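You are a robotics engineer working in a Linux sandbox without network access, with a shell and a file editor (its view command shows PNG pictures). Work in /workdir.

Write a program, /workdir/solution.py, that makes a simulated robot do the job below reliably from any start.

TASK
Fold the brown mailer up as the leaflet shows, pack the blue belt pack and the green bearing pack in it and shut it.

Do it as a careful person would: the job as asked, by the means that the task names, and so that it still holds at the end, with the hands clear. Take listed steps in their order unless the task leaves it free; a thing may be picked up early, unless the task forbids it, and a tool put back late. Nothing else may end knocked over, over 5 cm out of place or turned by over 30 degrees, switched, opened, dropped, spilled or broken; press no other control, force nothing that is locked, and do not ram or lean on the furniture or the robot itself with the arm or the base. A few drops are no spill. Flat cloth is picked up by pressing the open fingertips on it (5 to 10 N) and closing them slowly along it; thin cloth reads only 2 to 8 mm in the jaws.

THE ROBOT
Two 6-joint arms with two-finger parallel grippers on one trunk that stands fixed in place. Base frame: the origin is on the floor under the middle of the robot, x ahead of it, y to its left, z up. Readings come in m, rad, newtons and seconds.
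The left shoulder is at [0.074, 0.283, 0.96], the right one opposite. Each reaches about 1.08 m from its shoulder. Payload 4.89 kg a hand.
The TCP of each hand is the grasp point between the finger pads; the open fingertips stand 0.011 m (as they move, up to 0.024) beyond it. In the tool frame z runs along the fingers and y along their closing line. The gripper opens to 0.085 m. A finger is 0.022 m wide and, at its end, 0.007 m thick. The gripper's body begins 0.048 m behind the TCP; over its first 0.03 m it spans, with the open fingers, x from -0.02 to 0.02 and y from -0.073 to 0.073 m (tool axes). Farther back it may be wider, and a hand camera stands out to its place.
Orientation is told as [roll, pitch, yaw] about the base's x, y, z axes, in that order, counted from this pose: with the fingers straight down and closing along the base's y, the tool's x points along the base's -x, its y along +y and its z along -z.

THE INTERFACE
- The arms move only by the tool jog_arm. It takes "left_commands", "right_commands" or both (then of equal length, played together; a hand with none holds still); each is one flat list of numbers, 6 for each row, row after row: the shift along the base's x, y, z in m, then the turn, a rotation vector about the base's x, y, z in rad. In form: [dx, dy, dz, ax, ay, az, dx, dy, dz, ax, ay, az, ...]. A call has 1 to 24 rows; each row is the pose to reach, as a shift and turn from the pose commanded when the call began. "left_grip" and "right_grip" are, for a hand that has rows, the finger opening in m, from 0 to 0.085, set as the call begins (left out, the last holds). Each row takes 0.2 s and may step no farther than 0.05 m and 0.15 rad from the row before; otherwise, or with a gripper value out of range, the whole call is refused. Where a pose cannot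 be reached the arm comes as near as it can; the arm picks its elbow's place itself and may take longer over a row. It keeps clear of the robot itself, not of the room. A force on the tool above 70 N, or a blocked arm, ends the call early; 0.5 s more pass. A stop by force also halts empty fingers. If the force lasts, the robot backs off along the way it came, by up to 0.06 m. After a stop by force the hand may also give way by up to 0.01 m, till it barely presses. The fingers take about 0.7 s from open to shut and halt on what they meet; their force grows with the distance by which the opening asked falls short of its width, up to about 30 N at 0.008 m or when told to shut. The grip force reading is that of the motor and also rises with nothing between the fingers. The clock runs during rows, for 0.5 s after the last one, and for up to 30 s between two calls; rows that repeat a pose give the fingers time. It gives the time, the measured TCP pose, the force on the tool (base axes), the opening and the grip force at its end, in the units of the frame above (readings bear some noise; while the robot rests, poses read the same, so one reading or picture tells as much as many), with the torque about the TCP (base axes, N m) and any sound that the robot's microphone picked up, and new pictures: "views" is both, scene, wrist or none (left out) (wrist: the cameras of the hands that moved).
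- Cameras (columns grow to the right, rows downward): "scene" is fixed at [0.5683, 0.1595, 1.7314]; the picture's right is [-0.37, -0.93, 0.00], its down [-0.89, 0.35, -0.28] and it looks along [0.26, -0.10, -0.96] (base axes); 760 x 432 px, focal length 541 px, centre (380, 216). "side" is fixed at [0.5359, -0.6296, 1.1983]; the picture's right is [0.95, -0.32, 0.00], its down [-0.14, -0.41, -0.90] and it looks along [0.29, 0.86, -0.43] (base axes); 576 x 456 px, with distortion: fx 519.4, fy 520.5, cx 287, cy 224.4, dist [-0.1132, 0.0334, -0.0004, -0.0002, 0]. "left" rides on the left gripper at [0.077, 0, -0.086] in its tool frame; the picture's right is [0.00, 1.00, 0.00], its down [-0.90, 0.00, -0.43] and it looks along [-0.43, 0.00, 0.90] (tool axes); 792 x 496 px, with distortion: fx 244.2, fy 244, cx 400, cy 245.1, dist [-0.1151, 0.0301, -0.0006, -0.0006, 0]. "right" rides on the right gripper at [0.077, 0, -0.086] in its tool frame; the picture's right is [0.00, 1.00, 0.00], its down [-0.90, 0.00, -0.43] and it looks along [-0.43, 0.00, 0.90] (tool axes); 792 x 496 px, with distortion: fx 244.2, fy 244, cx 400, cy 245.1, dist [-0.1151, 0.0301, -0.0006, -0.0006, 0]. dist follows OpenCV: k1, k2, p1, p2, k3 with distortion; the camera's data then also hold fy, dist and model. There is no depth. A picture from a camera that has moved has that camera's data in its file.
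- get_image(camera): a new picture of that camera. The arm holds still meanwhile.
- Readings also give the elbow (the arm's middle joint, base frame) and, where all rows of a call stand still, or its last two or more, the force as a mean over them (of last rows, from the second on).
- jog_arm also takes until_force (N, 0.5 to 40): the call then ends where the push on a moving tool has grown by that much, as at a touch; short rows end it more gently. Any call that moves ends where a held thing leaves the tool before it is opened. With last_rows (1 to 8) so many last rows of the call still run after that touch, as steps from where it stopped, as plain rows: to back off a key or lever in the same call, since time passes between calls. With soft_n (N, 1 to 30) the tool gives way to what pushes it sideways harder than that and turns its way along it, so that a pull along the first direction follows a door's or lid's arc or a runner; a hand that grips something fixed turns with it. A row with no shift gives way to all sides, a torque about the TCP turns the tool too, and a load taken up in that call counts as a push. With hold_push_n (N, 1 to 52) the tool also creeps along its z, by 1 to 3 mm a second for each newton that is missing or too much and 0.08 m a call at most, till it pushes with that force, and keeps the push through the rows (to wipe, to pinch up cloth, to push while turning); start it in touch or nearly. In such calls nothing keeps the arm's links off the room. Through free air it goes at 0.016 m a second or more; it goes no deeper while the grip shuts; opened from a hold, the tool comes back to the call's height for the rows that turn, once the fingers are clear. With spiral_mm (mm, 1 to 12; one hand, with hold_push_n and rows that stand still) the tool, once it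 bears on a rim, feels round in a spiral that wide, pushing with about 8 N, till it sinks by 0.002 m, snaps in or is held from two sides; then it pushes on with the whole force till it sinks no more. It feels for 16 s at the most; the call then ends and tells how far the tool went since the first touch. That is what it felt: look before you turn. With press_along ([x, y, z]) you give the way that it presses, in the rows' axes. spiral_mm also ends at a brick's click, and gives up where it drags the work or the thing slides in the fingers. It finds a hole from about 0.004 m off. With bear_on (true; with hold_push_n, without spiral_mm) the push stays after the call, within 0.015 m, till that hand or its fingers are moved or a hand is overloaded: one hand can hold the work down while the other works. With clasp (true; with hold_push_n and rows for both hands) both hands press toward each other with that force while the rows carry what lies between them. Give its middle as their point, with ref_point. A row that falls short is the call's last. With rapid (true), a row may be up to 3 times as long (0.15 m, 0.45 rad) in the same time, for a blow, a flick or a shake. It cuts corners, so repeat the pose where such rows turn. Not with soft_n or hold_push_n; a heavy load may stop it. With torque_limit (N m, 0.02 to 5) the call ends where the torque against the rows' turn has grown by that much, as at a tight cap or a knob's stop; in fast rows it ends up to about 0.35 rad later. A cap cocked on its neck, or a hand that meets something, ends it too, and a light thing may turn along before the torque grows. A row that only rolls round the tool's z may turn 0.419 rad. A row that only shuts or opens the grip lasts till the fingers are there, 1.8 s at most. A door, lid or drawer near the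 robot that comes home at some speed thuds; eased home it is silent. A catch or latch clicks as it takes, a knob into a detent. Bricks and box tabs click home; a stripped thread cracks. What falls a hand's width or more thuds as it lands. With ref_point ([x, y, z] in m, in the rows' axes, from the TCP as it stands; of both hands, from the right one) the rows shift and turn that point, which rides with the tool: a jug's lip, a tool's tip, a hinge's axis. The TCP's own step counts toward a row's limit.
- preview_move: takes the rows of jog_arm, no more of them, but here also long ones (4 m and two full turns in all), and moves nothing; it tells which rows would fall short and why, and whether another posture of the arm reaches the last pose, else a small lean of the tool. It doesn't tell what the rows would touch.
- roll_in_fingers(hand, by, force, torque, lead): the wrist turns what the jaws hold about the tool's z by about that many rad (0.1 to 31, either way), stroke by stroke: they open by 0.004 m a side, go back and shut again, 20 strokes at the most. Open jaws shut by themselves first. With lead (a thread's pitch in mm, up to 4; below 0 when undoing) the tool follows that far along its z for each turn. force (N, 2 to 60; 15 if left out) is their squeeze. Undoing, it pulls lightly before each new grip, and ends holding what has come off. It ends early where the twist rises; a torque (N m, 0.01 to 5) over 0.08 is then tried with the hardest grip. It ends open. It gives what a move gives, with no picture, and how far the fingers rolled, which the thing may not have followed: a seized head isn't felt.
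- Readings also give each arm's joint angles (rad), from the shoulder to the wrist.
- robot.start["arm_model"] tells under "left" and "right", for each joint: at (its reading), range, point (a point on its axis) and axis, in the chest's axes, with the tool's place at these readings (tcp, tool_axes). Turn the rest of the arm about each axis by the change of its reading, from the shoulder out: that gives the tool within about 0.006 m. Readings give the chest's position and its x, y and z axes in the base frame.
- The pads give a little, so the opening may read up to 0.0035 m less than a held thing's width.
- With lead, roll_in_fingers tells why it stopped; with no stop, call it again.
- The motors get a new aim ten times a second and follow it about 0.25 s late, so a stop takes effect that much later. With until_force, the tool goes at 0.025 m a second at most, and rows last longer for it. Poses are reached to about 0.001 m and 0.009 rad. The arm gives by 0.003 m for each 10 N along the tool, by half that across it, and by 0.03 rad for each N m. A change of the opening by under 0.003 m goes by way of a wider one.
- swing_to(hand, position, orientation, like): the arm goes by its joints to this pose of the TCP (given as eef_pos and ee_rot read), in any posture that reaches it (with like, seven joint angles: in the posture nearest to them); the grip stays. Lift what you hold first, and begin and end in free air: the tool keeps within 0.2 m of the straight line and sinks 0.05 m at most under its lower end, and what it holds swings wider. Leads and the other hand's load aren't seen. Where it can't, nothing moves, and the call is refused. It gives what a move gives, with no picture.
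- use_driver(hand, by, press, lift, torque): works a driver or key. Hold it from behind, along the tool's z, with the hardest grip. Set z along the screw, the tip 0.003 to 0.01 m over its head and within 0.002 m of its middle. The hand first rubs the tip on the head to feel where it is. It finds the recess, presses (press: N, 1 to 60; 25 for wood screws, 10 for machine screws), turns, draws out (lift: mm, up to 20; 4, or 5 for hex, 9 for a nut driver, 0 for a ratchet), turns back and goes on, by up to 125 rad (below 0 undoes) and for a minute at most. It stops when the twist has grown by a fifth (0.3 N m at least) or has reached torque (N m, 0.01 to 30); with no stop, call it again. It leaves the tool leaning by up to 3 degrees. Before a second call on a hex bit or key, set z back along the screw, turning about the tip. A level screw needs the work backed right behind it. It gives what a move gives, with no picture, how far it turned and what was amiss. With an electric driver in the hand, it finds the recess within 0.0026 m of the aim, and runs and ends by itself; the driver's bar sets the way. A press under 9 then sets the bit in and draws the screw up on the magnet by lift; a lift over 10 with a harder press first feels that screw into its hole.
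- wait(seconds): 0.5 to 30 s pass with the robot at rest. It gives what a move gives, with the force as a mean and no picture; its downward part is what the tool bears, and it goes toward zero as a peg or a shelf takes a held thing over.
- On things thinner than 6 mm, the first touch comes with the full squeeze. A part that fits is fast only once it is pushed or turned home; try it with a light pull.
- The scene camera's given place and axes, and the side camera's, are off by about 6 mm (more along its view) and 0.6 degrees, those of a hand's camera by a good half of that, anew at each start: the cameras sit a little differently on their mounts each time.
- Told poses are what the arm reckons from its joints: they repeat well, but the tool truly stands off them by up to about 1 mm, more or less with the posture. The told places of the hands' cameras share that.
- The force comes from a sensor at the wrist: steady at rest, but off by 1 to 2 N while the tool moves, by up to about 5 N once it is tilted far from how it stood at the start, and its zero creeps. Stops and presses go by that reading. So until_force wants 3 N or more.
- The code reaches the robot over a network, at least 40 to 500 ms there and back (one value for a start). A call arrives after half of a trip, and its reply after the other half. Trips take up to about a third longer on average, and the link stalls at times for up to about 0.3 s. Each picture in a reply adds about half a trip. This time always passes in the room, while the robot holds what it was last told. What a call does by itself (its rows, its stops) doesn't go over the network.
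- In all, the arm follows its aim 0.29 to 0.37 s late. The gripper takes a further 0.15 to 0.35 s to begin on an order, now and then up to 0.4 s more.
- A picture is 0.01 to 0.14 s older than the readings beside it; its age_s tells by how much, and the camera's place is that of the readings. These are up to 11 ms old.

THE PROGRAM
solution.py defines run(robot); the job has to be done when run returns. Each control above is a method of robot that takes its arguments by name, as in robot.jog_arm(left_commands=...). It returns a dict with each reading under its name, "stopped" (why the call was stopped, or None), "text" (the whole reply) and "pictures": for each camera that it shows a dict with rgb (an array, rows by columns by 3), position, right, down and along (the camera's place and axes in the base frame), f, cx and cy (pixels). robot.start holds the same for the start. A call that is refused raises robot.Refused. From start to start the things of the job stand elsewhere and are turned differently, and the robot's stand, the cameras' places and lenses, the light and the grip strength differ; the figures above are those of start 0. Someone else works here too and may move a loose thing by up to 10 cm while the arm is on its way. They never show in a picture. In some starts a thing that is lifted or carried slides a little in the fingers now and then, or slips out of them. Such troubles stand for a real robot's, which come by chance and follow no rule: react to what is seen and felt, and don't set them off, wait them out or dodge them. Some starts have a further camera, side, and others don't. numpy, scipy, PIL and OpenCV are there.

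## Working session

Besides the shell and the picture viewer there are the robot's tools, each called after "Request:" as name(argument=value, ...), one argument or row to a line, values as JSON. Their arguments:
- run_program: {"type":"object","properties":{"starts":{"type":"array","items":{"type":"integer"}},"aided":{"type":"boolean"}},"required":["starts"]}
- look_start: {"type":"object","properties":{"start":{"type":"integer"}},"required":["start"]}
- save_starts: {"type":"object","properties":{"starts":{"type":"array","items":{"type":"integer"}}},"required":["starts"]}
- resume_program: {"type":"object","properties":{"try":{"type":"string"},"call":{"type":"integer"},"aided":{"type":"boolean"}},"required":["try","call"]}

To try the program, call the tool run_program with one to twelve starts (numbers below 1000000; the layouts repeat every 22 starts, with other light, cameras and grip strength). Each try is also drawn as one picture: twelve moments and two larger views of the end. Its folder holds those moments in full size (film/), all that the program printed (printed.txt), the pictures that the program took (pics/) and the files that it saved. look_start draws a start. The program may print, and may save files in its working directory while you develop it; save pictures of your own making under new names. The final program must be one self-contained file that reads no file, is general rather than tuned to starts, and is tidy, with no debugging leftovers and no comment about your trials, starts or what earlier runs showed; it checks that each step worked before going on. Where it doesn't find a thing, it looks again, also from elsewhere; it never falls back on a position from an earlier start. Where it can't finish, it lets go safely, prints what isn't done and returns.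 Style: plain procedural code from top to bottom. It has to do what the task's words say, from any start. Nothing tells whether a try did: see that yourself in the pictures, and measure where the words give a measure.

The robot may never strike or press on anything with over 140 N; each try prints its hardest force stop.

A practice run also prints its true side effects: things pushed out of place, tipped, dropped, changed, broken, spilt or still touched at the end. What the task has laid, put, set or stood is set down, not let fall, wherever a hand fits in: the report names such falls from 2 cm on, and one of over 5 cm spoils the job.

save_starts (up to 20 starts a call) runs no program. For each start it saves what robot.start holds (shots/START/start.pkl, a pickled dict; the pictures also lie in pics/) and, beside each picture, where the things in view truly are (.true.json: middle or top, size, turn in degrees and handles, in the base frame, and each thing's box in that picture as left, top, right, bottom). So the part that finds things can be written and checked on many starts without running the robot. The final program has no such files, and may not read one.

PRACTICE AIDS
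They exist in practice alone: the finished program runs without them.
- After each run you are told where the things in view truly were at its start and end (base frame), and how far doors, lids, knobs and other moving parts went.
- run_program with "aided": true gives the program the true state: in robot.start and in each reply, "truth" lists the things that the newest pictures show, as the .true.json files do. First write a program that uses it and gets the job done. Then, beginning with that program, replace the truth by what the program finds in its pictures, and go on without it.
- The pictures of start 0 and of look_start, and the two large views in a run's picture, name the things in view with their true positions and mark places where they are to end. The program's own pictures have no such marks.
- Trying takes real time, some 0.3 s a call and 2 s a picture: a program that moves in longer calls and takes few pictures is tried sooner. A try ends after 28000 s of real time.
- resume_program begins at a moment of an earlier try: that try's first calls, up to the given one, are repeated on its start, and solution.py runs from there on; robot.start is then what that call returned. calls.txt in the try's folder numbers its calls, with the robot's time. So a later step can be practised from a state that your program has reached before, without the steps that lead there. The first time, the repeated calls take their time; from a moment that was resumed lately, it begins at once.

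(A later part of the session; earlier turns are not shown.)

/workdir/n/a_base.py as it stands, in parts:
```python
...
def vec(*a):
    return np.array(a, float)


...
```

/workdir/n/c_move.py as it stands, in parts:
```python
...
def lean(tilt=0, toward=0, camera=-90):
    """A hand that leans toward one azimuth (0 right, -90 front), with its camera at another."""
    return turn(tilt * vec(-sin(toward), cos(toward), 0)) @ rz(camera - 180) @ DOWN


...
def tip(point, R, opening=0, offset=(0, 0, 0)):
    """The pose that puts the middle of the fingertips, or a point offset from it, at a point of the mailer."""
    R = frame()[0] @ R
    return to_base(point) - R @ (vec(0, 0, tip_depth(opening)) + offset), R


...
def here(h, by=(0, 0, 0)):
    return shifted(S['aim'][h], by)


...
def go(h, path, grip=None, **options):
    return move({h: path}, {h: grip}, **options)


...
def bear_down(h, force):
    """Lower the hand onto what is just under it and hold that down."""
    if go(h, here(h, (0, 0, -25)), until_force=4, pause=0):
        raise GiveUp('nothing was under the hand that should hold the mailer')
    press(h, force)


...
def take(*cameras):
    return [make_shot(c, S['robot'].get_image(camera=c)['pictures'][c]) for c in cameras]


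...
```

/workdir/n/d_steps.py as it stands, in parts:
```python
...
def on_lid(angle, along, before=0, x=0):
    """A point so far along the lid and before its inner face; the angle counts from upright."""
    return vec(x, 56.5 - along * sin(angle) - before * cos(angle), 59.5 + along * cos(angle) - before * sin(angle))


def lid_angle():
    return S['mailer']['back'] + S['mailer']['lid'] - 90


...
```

View /tmp/a.png

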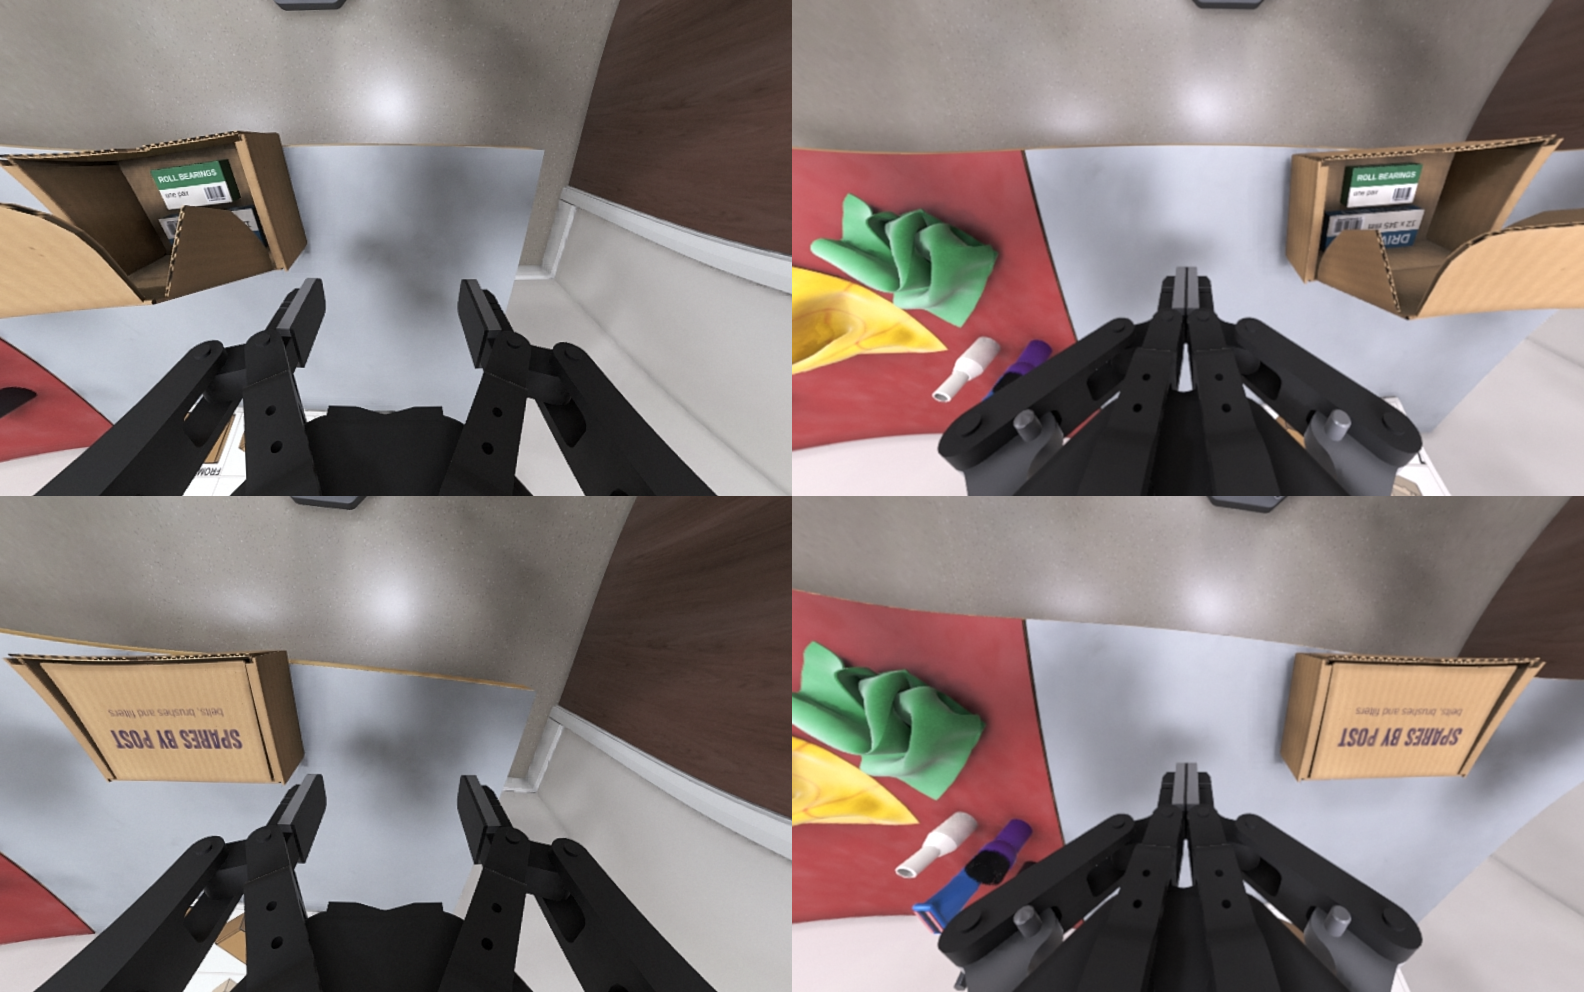

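```bash
cd /workdir && cat > /tmp/x2.py <<'E'

def hold_box(y):
    finger = lambda x, z: tip((x, y, z), lean(25, -20, -70))
    go('right', [finger(150, 120), finger(92, 85), finger(92, 70)], 0)
    bear_down('right', 18)

def shut_lid():
    R = lean(camera=-180)
    rear = lambda y, z: tip((-20, y - 35, z), R, 70)
    behind = lambda lid, below, give=0: rear(*on_lid(lid, 109.5 - below, -1.5)[1:] - vec(0, give))
    start = lid_angle()
    _, y, z = on_lid(start, 109.5)
    go('left', [tip((-170, 30, 225), R), rear(y + 14, max(z + 52, 200)), rear(y + 14, z - 22)], 85)
    go('left', [behind(a, 22) for a in np.linspace(start, 58, 8)], 78)
    go('left', here('left'), 70, pause=2)
    go('left', [behind(58, 50), behind(58, 76)], step=8); take('right')
    for p in ((62, 76), (66, 74, 1.5), (72, 70, 3), (77, 67, 3.5), (80, 66, 3.5)):
        go('left', behind(*p), step=4); take('right')
    raise SystemExit
E
./mk resume=043_start10:shut x=/tmp/x2.py
```

```text
UNDEFINED _AID in jog_arm
UNDEFINED _AID in _look
resume 043_start10 call 231
```

Request:
resume_program(
  try="043_start10",
  call=231,
  aided=true,
)

```text
start 10: the program ran to its end; ended at 538 s after 19 calls; force stops 0; side effects: mailer lid is still touched; mailer right side is still touched; picture: runs/048_start10/film.png
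truly, at the start (base frame, m): brown mailer middle [0.734, 0.095, 0.741], turned -89.0 degrees; blue belt pack middle [0.884, 0.345, 0.748], turned -12.0 degrees; brown mailer inside top [0.738, 0.095, 0.743], turned -89.0 degrees; green bearing pack middle [0.975, -0.192, 0.748], turned 111.0 degrees; brown mailer right front ear middle [0.653, -0.022, 0.741], turned to -0.0 degrees (shut 90.0, open 0.0); brown mailer right inner wall middle [0.738, -0.092, 0.741], turned to 0.0 degrees (shut 90.0, open 0.0); brown mailer left inner wall middle [0.731, 0.281, 0.741], turned to 0.0 degrees (shut 90.0, open 0.0); brown mailer left front ear middle [0.648, 0.208, 0.741], turned to -0.0 degrees (shut 90.0, open 0.0); brown mailer right wall top middle [0.737, -0.06, 0.741], turned to 0.0 degrees (shut 90.0, open 0.0); brown mailer left wall top middle [0.731, 0.249, 0.741], turned to 0.0 degrees (shut 90.0, open 0.0); brown mailer right outer wall middle [0.737, -0.028, 0.741], turned to -0.0 degrees (shut 90.0, open 0.0); brown mailer left outer wall middle [0.732, 0.217, 0.741], turned to -0.0 degrees (shut 90.0, open 0.0); brown mailer front wall middle [0.649, 0.093, 0.741], turned to 0.0 degrees (shut 90.0, open 0.0); brown mailer left back ear middle [0.816, 0.211, 0.741], turned to 0.0 degrees (shut 90.0, open 0.0); brown mailer right back ear middle [0.821, -0.019, 0.741], turned to 0.0 degrees (shut 90.0, open 0.0); green cloth middle [0.738, -0.449, 0.755], its own corners [[0.784, -0.405, 0.741], [0.672, -0.436, 0.741], [0.655, -0.507, 0.741], [0.863, -0.476, 0.741]], 30% lying open
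truly, at the end (base frame, m): brown mailer middle [0.677, 0.092, 0.741], turned -90.0 degrees; blue belt pack middle [0.707, 0.09, 0.751], turned -91.0 degrees; brown mailer inside top [0.681, 0.092, 0.743], turned -90.0 degrees; green bearing pack middle [0.656, 0.091, 0.751], turned 90.0 degrees; brown mailer lid middle [0.679, 0.092, 0.808], turned to 81.7 degrees (shut 90.0, open 0.0); brown mailer right wall top middle [0.677, 0.001, 0.799], turned to 92.0 degrees (shut 90.0, open 0.0); brown mailer right lid wing middle [0.675, 0.01, 0.787], turned to 91.2 degrees (shut 90.0, open 0.0); brown mailer right front ear middle [0.643, 0.001, 0.771], turned to 89.5 degrees (shut 90.0, open 0.0); brown mailer right outer wall middle [0.677, -0.002, 0.771], turned to 89.5 degrees (shut 90.0, open 0.0); brown mailer right inner wall middle [0.677, 0.005, 0.771], turned to 87.3 degrees (shut 90.0, open 0.0); brown mailer tuck flap middle [0.623, 0.091, 0.79], turned to 94.7 degrees (shut 90.0, open 0.0); brown mailer right back ear middle [0.709, 0.002, 0.769], turned to 89.5 degrees (shut 90.0, open 0.0); brown mailer front wall middle [0.618, 0.091, 0.77], turned to 85.9 degrees (shut 90.0, open 0.0); brown mailer left lid wing middle [0.675, 0.173, 0.787], turned to 90.7 degrees (shut 90.0, open 0.0); brown mailer left wall top middle [0.676, 0.182, 0.799], turned to 92.4 degrees (shut 90.0, open 0.0); brown mailer back wall middle [0.733, 0.092, 0.771], turned to 89.7 degrees (shut 90.0, open 0.0)
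truly, parts that move: brown mailer right front ear turns from 90 (shut) to 0 (open) degrees: -0 at the start, -0 to 90.1 on the way, 89.5 at the end; brown mailer right inner wall turns from 90 (shut) to 0 (open) degrees: 0 at the start, 0 to 87.3 on the way, 87.3 at the end; brown mailer left inner wall turns from 90 (shut) to 0 (open) degrees: 0 at the start, 0 to 86.7 on the way, 86.7 at the end; brown mailer left front ear turns from 90 (shut) to 0 (open) degrees: -0 at the start, -0 to 89.5 on the way, 89.5 at the end; brown mailer right wall top turns from 90 (shut) to 0 (open) degrees: 0 at the start, 0 to 92.9 on the way, 92 at the end; brown mailer left wall top turns from 90 (shut) to 0 (open) degrees: 0 at the start, 0 to 92.6 on the way, 92.4 at the end; brown mailer right outer wall turns from 90 (shut) to 0 (open) degrees: -0 at the start, -0 to 90.4 on the way, 89.5 at the end; brown mailer left outer wall turns from 90 (shut) to 0 (open) degrees: -0 at the start, -0 to 89.5 on the way, 89.5 at the end
```

```bash
cd /workdir && ./lg 048_start10 . 30; python3 - <<'E'
import cv2,numpy as np,glob
fs=sorted(glob.glob('/workdir/runs/048_start10/d*_right.png'))[:6]
ims=[cv2.convertScaleAbs(cv2.imread(f),alpha=1.3) for f in fs]
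cv2.imwrite('/tmp/a.png',np.vstack([np.hstack(ims[i:i+2]) for i in range(0,6,2)]))
E
```

```text
/workdir/runs/048_start10
== shut call 231 edge 67.5 0.4
#232 509s hold_box R(92.0 -14.9 70.7) F(-1 0 0) w0.0/15 
#233 510s bear/hold_box R(91.7 -14.9 61.7) F(-0 0 1) w0.0/15 TOUCH
#234 512s pres/hold_box R(91.5 -14.6 60.9) F(0 -3 17) w0.0/15 
#235 517s shut_lid L(-20.2 41.2 153.7) F(1 -0 1) w85.3/0 
#236 520s shut_lid L(-20.1 -51.3 112.3) F(-1 1 2) w78.8/1 
#237 522s shut_lid L(-20.0 -51.3 109.3) F(-0 0 2) w70.9/0 
#238 526s shut_lid L(-20.2 -5.0 81.5) F(-1 -1 4) w71.3/4 
#240 527s shut_lid L(-20.3 -5.5 80.5) F(-1 -1 6) w71.3/4 
#242 530s shut_lid L(-20.2 -8.6 77.2) F(-1 1 5) w71.6/5 
#244 532s shut_lid L(-20.0 -12.8 74.2) F(-0 0 1) w69.8/1 stopped in row 3 (left hand): the held thing left the tool
#245 533s shut_lid L(-20.3 -14.2 72.8) F(-0 2 6) w70.6/3 
#247 535s shut_lid L(-20.0 -18.9 68.3) F(0 2 4) w70.6/2 
#249 537s shut_lid L(-20.2 -20.5 66.4) F(-0 1 4) w70.6/2 
END cpu 1
```

View /tmp/a.png

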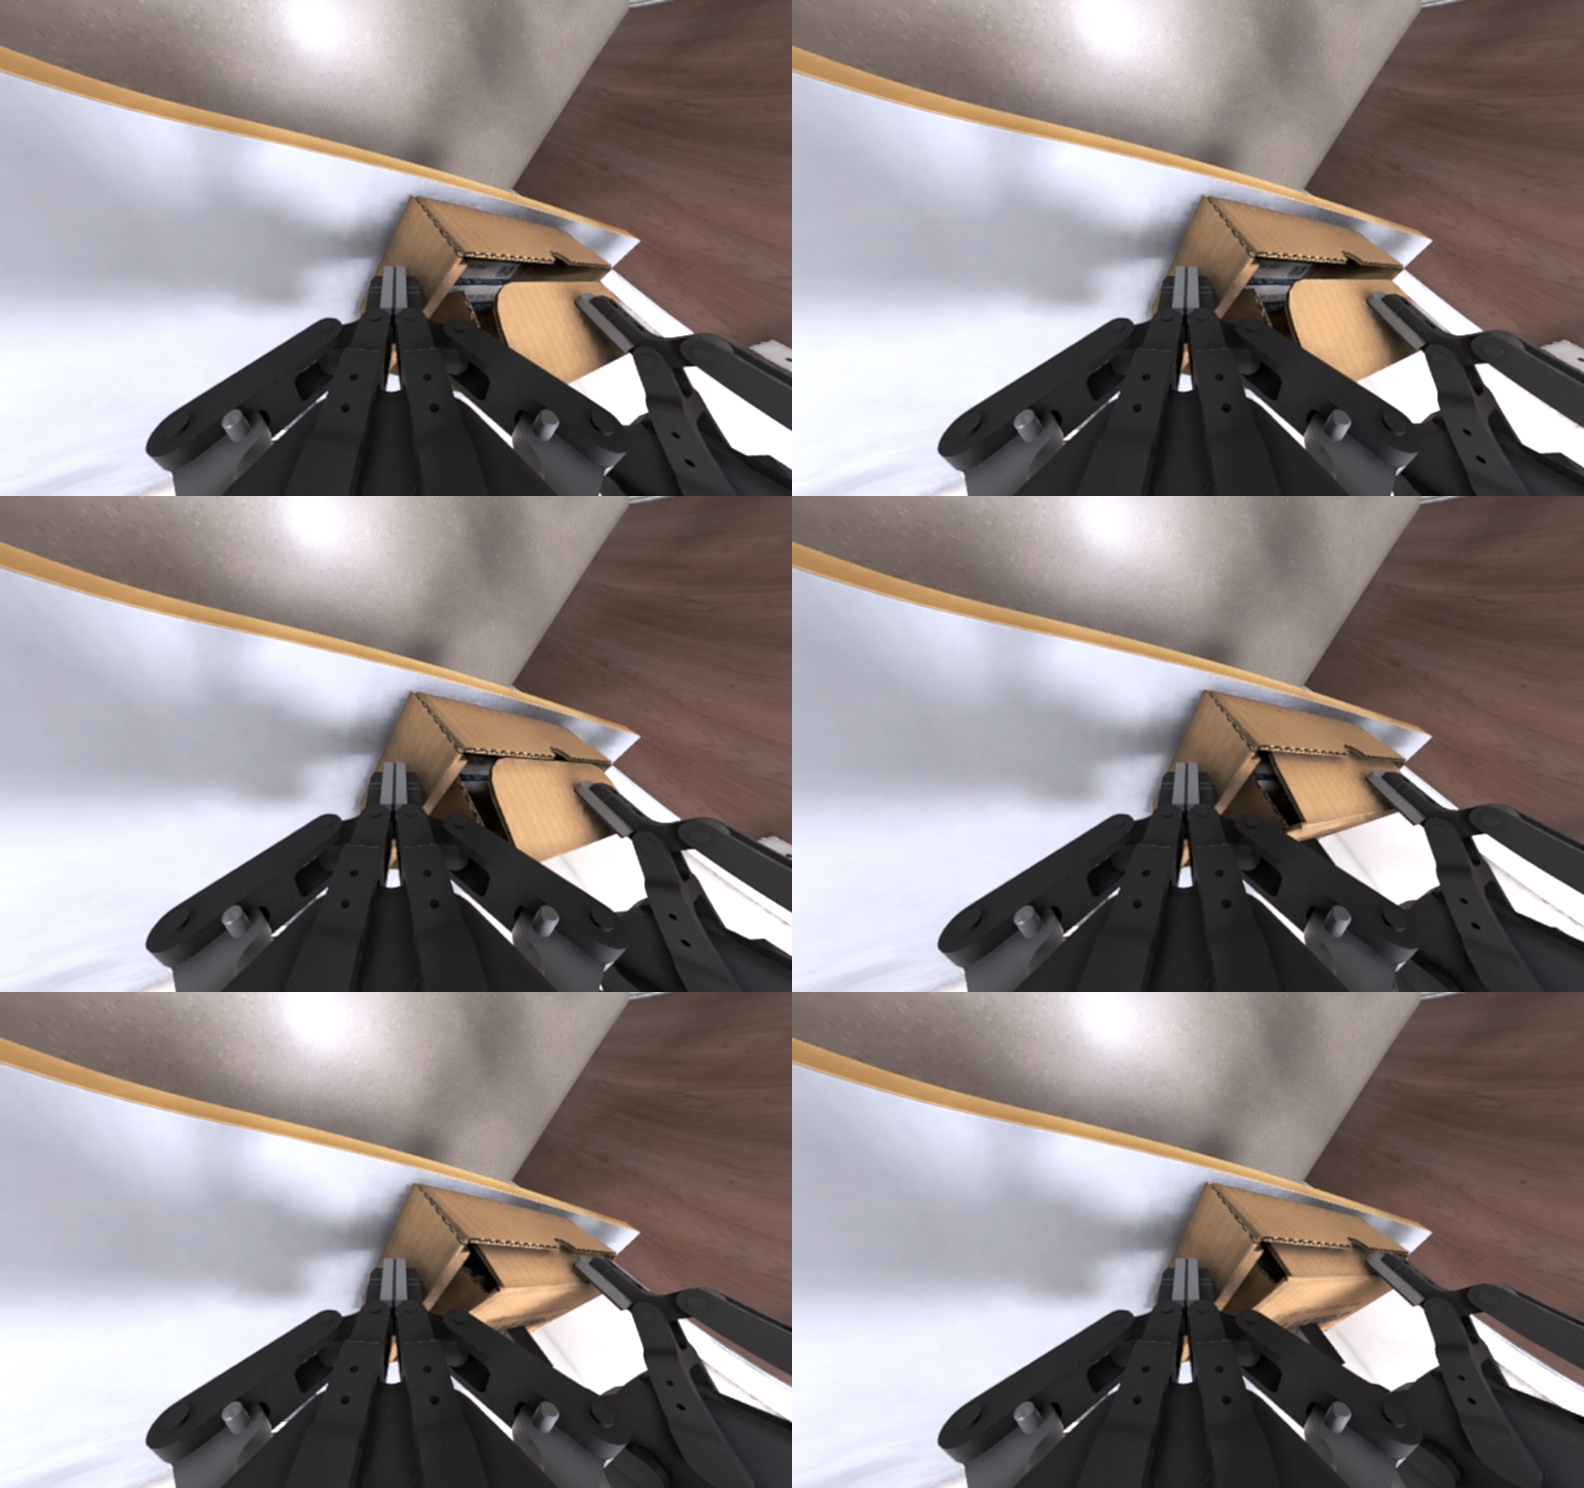

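```bash
cd /workdir && wc -l n/*.py && cat mk
```

```text
    6 n/M.py
   66 n/a_base.py
  366 n/b_see.py
  240 n/c_move.py
  756 n/d_steps.py
   78 n/dry.py
    6 n/ed.py
   50 n/t.py
   27 n/tl.py
   31 n/tp.py
   88 n/z_dev.py
 1714 total
#!/usr/bin/env python3
# mk [final] [watch=a,b] [stop=step] [resume=run:step]
import sys,re,os,subprocess
os.chdir('/workdir'); o=dict(a.split('=') if '=' in a else (a,1) for a in sys.argv[1:])
s=''.join(open('n/'+f).read() for f in('a_base.py','b_see.py','c_move.py','d_steps.py'))
if 'final' not in o:
    steps=re.findall(r'^        (\w+)\(\)$',s[s.index('def run('):],re.M); steps.remove('let_go'); res=None
    if 'resume' in o:
        r,st=o['resume'].split(':'); l=[l.split() for l in open('runs/%s/states.txt'%r) if l.split()[0]==st][0]; res=(st,int(l[1]),l[2]); print('resume',r,'call',l[1])
    s+=(open(o['x']).read() if 'x' in o else '')+'\nSTEPNAMES=%r\nWATCH=%r\nSTOP=%r\nRESUME=%r\nAIDED=True\n'%(steps,o.get('watch','').split(','),o.get('stop'),res)+open('n/z_dev.py').read()
open('solution.py','w').write(s); subprocess.run('python3 -m py_compile solution.py; python3 w/chk.py solution.py',shell=True)
```

```bash
cd /workdir && cat n/a_base.py n/c_move.py
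```

```text
"""Fold a roll-end mailer, pack two packs in it and shut it.

Lengths are in mm and angles in degrees. Most places are given in the mailer's
frame: origin on the table under the middle of its base, x to the right as seen
from its front, y toward the lid, z up.
"""
import cv2
import numpy as np
from scipy.spatial.transform import Rotation

HANDS = ('left', 'right')
SIDE = {'left': -1, 'right': 1}
OTHER = {'left': 'right', 'right': 'left'}
TABLE = 740.0    # a first guess at the table's height, which is then measured
INSET = 32.0     # the middle of the base lies this far behind the table's edge while it is folded
DOWN = np.diag([-1.0, 1.0, -1.0])

S = {}


class GiveUp(Exception):
    """A step did not work and cannot be made good."""


# ---------------------------------------------------------------- geometry

def vec(*a):
    return np.array(a, float)


def unit(v):
    v = np.asarray(v, float)
    return v / np.linalg.norm(v)


def sin(a):
    return np.sin(np.radians(a))


def cos(a):
    return np.cos(np.radians(a))


def turn(rotvec):
    return cv2.Rodrigues(np.radians(np.asarray(rotvec, float)))[0]


def rx(a):
    return turn([a, 0, 0])


def ry(a):
    return turn([0, a, 0])


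def rz(a):
    return turn([0, 0, a])


def rotvec_of(R):
    return Rotation.from_matrix(R).as_rotvec(degrees=True)


def wrap(a, period=360):
    return (a + period / 2) % period - period / 2


# ---------------------------------------------------------------- hands

def frame():
    """Axes and origin of the mailer's frame."""
    q = S['mailer']
    return rz(q['yaw']), vec(q['x'], q['y'], q['z'])


def to_base(point):
    M, origin = frame()
    return origin + M @ vec(*point)


def to_mailer(point):
    M, origin = frame()
    return M.T @ (point - origin)


def on_panel(name, point):
    """Where a point of the flat blank is now, in the mailer's frame."""
    turns, shifts = place_panels(S['mailer'])
    i = list(PANELS).index(name)
    return to_mailer(turns[i] @ vec(*point) + shifts[i])


def lean(tilt=0, toward=0, camera=-90):
    """A hand that leans toward one azimuth (0 right, -90 front), with its camera at another."""
    return turn(tilt * vec(-sin(toward), cos(toward), 0)) @ rz(camera - 180) @ DOWN


def outward(h):
    return 90 - 90 * SIDE[h]


def tip_depth(opening):
    """How far the fingertips stand beyond the TCP."""
    return np.sqrt(57.5 ** 2 - (opening / 2 - 5.5) ** 2) - 33


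def tip(point, R, opening=0, offset=(0, 0, 0)):
    """The pose that puts the middle of the fingertips, or a point offset from it, at a point of the mailer."""
    R = frame()[0] @ R
    return to_base(point) - R @ (vec(0, 0, tip_depth(opening)) + offset), R


def measured(h):
    reply = S['reply']
    return 1000 * vec(*reply[h + '_eef_pos']), Rotation.from_euler('xyz', reply[h + '_ee_rot']).as_matrix() @ DOWN


def opening_of(h):
    return 1000 * S['reply'][h + '_grip_width']


def tip_of(h):
    p, R = measured(h)
    return to_mailer(p + R[:, 2] * tip_depth(min(85, opening_of(h))))


def shifted(pose, by):
    return pose[0] + frame()[0] @ vec(*by), pose[1]


def here(h, by=(0, 0, 0)):
    return shifted(S['aim'][h], by)


def between(a, b, t):
    return a[0] + t * (b[0] - a[0]), turn(t * rotvec_of(b[1] @ a[1].T)) @ a[1]


def rows_along(paths, step, pause):
    """Cut the hands' paths into rows of equal number."""
    rows = {h: [S['aim'][h]] for h in paths}
    for i in range(max(map(len, paths.values()))):
        legs = {h: (rows[h][-1], path[min(i, len(path) - 1)]) for h, path in paths.items()}
        count = max(max(np.linalg.norm(b[0] - a[0]) / step, np.linalg.norm(rotvec_of(b[1] @ a[1].T)) / 8)
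                    for a, b in legs.values())
        count = max(1, int(np.ceil(count - 1e-6)))
        for h, (a, b) in legs.items():
            rows[h] += [between(a, b, k / count) for k in range(1, count + 1)]
    return {h: r[1:] + r[-1:] * pause for h, r in rows.items()}


def stopping_point(h, poses):
    """The aim at which a move along these poses was stopped, and the row in which that lies."""
    p = measured(h)[0]
    spots = []
    for a, b in zip(poses, poses[1:]):
        d = b[0] - a[0]
        spots.append(between(a, b, np.clip((p - a[0]) @ d / max(d @ d, 1e-9), 0, 1)))
    i = int(np.argmin([np.linalg.norm(spot[0] - p) for spot in spots]))
    return (spots[i] if np.linalg.norm(spots[i][0] - p) < 3 else measured(h)), i


def move(paths, grips=None, step=40, pause=1, carrying=False, **options):
    """Move the hands along their paths. False if a touch, or the loss of what is carried, ended it."""
    rows = rows_along({h: p if isinstance(p, list) else [p] for h, p in paths.items()}, step, pause)
    grips = {h + '_grip': float(w) / 1000 for h, w in (grips or {}).items() if w is not None}
    while any(rows.values()):
        commands = {}
        for h in rows:
            p0, R0 = S['aim'][h]
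            commands[h + '_commands'] = [float(v) for p, R in rows[h][:24]
                                         for v in np.r_[(p - p0) / 1000, np.radians(rotvec_of(R @ R0.T))]]
        reply = S['reply'] = S['robot'].jog_arm(**commands, **grips, **options)
        S['clicks'] += reply['text'].count('click')
        stopped, grips, done = reply['stopped'] or '', {}, 24
        for h in rows:
            if stopped:
                S['aim'][h], done = stopping_point(h, [S['aim'][h]] + rows[h][:24])
            else:
                S['aim'][h] = rows[h][:24][-1]
            if 'the measured one' in stopped and 'until_force' not in options or 'out of reach' in reply['text']:
                S['aim'][h] = measured(h)
        if 'passed its limit' in stopped:
            raise GiveUp('a hand ran into something')
        if 'out of reach' in reply['text']:
            raise GiveUp('a pose was out of reach')
        if 'left the tool' in stopped and not carrying:
            rows = rows_along({h: r[done:] for h, r in rows.items()}, step, 0)
        elif stopped:
            return False
        else:
            rows = {h: r[24:] for h, r in rows.items()}
    return True


def go(h, path, grip=None, **options):
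    return move({h: path}, {h: grip}, **options)


def both(path_of, grip=None, **options):
    return move({h: path_of(h) for h in HANDS}, dict.fromkeys(HANDS, grip), **options)


def set_grip(h, grip):
    go(h, here(h), grip, pause=3)


def press(h, force, grip=None, pause=5):
    """Press straight down with this force, and keep it up until the hand is next moved."""
    go(h, here(h), grip, pause=pause, hold_push_n=force, bear_on=True, press_along=[0, 0, -1])
    S['aim'][h] = measured(h)


def bear_down(h, force):
    """Lower the hand onto what is just under it and hold that down."""
    if go(h, here(h, (0, 0, -25)), until_force=4, pause=0):
        raise GiveUp('nothing was under the hand that should hold the mailer')
    press(h, force)


def ease_off(h, grip=None, by=(0, 0, 16)):
    """Take a pressing hand off its work, and note where it then truly is."""
    go(h, here(h, by), grip)
    S['aim'][h] = measured(h)


def home(h):
    return tip((SIDE[h] * 200, 0, 135), lean())


def reach_to_spare(h, pose):
    """By how much the arm could still stretch in this pose."""
    p, R = pose
    wrist = p - 242 * R[:, 2] - vec(60, -420 * SIDE[h], 960)
    out = np.sqrt(max(wrist[0] ** 2 + wrist[1] ** 2 - 134 ** 2, 1))
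    bearing = np.degrees(np.arctan2(wrist[1], wrist[0]) - SIDE[h] * np.arctan2(134, out))
    ahead, aside = vec(cos(bearing), sin(bearing), 0), vec(-sin(bearing), cos(bearing), 0)
    link = unit(np.cross(R[:, 2], aside))
    return 817 - np.linalg.norm(out * ahead + vec(0, 0, wrist[2]) - 100 * link * np.sign(link @ ahead))


def clearance(pose, opening):
    """Least distance between a hand in this pose and the edges of the mailer's panels."""
    p, R = pose
    turns, shifts = place_panels(S['mailer'])
    points = (np.einsum('nij,nj->ni', turns[RIM[0]], RIM[1]) + shifts[RIM[0]] - p) @ R
    points[:, 2] -= tip_depth(opening)
    half = opening / 2
    parts = [((0, 0, -18), (11, half + 10, 18)), ((0, 0, -48), (20, half / 2 + 36, 12)),
             ((0, 0, -80), (20, half / 7 + 62, 20)), ((0, 0, -200), (42, 48, 100)), ((72, 0, -112), (26, 24, 24))]
    return min(np.linalg.norm(np.maximum(np.abs(points - middle) - size, 0), axis=1).min() for middle, size in parts)


# ---------------------------------------------------------------- looking

def take(*cameras):
    return [make_shot(c, S['robot'].get_image(camera=c)['pictures'][c]) for c in cameras]


def usual_slack(q):
    slack = {'x': 6, 'y': 6, 'yaw': 3}
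    for name in list(PANELS)[1:]:
        slack[name] = 1 if abs(q[name]) < 4 else 2 if name.endswith(('top', 'inner')) else 6
    return slack


def look(*hands, **expected):
    """Find the mailer again from these hands. True if the folds named have come to the angles expected."""
    shots = S['shots'] = take(*(hands or HANDS))
    before = S['mailer']
    after = {**before, **{name.replace('_', ' '): angle for name, angle in expected.items()}}
    q, agree, _ = fit_mailer(shots, after, usual_slack(after))
    changed = True
    if expected and agree < 0.9:
        old, old_agree, _ = fit_mailer(shots, before, usual_slack(before))
        if old_agree > agree + 0.05 and max(abs(old[k] - after[k]) for k in PANELS) > 20:
            q, agree, changed = old, old_agree, False
    if agree < 0.6:
        q, agree = max([(q, agree), search_around(shots, after)], key=lambda f: f[1])
    if agree < 0.4:
        if hands:
            return look(**expected)
        raise GiveUp('the mailer is not to be seen as it should be')
    S['mailer'], S['agree'] = q, agree
    return changed


def search_around(shots, guess):
    """Fit a mailer that may have been moved by a hand's width."""
    fits = []
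    for dx in range(-90, 91, 45):
        for dy in range(-90, 91, 45):
            start = {**guess, 'x': guess['x'] + dx, 'y': guess['y'] + dy}
            fits.append(fit_mailer(shots, start, {'x': 40, 'y': 40, 'yaw': 15}, (45, 30, 18, 10, 6))[:2])
    q = max(fits, key=lambda f: f[1])[0]
    return fit_mailer(shots, q, usual_slack(q))[:2]


def fold(change, cameras, what, **expected):
    """Make a fold and see that it is there; make it once more if it is not."""
    for _ in range(2):
        change()
        if look(*cameras, **expected):
            return
    raise GiveUp(what + ' would not fold')
```

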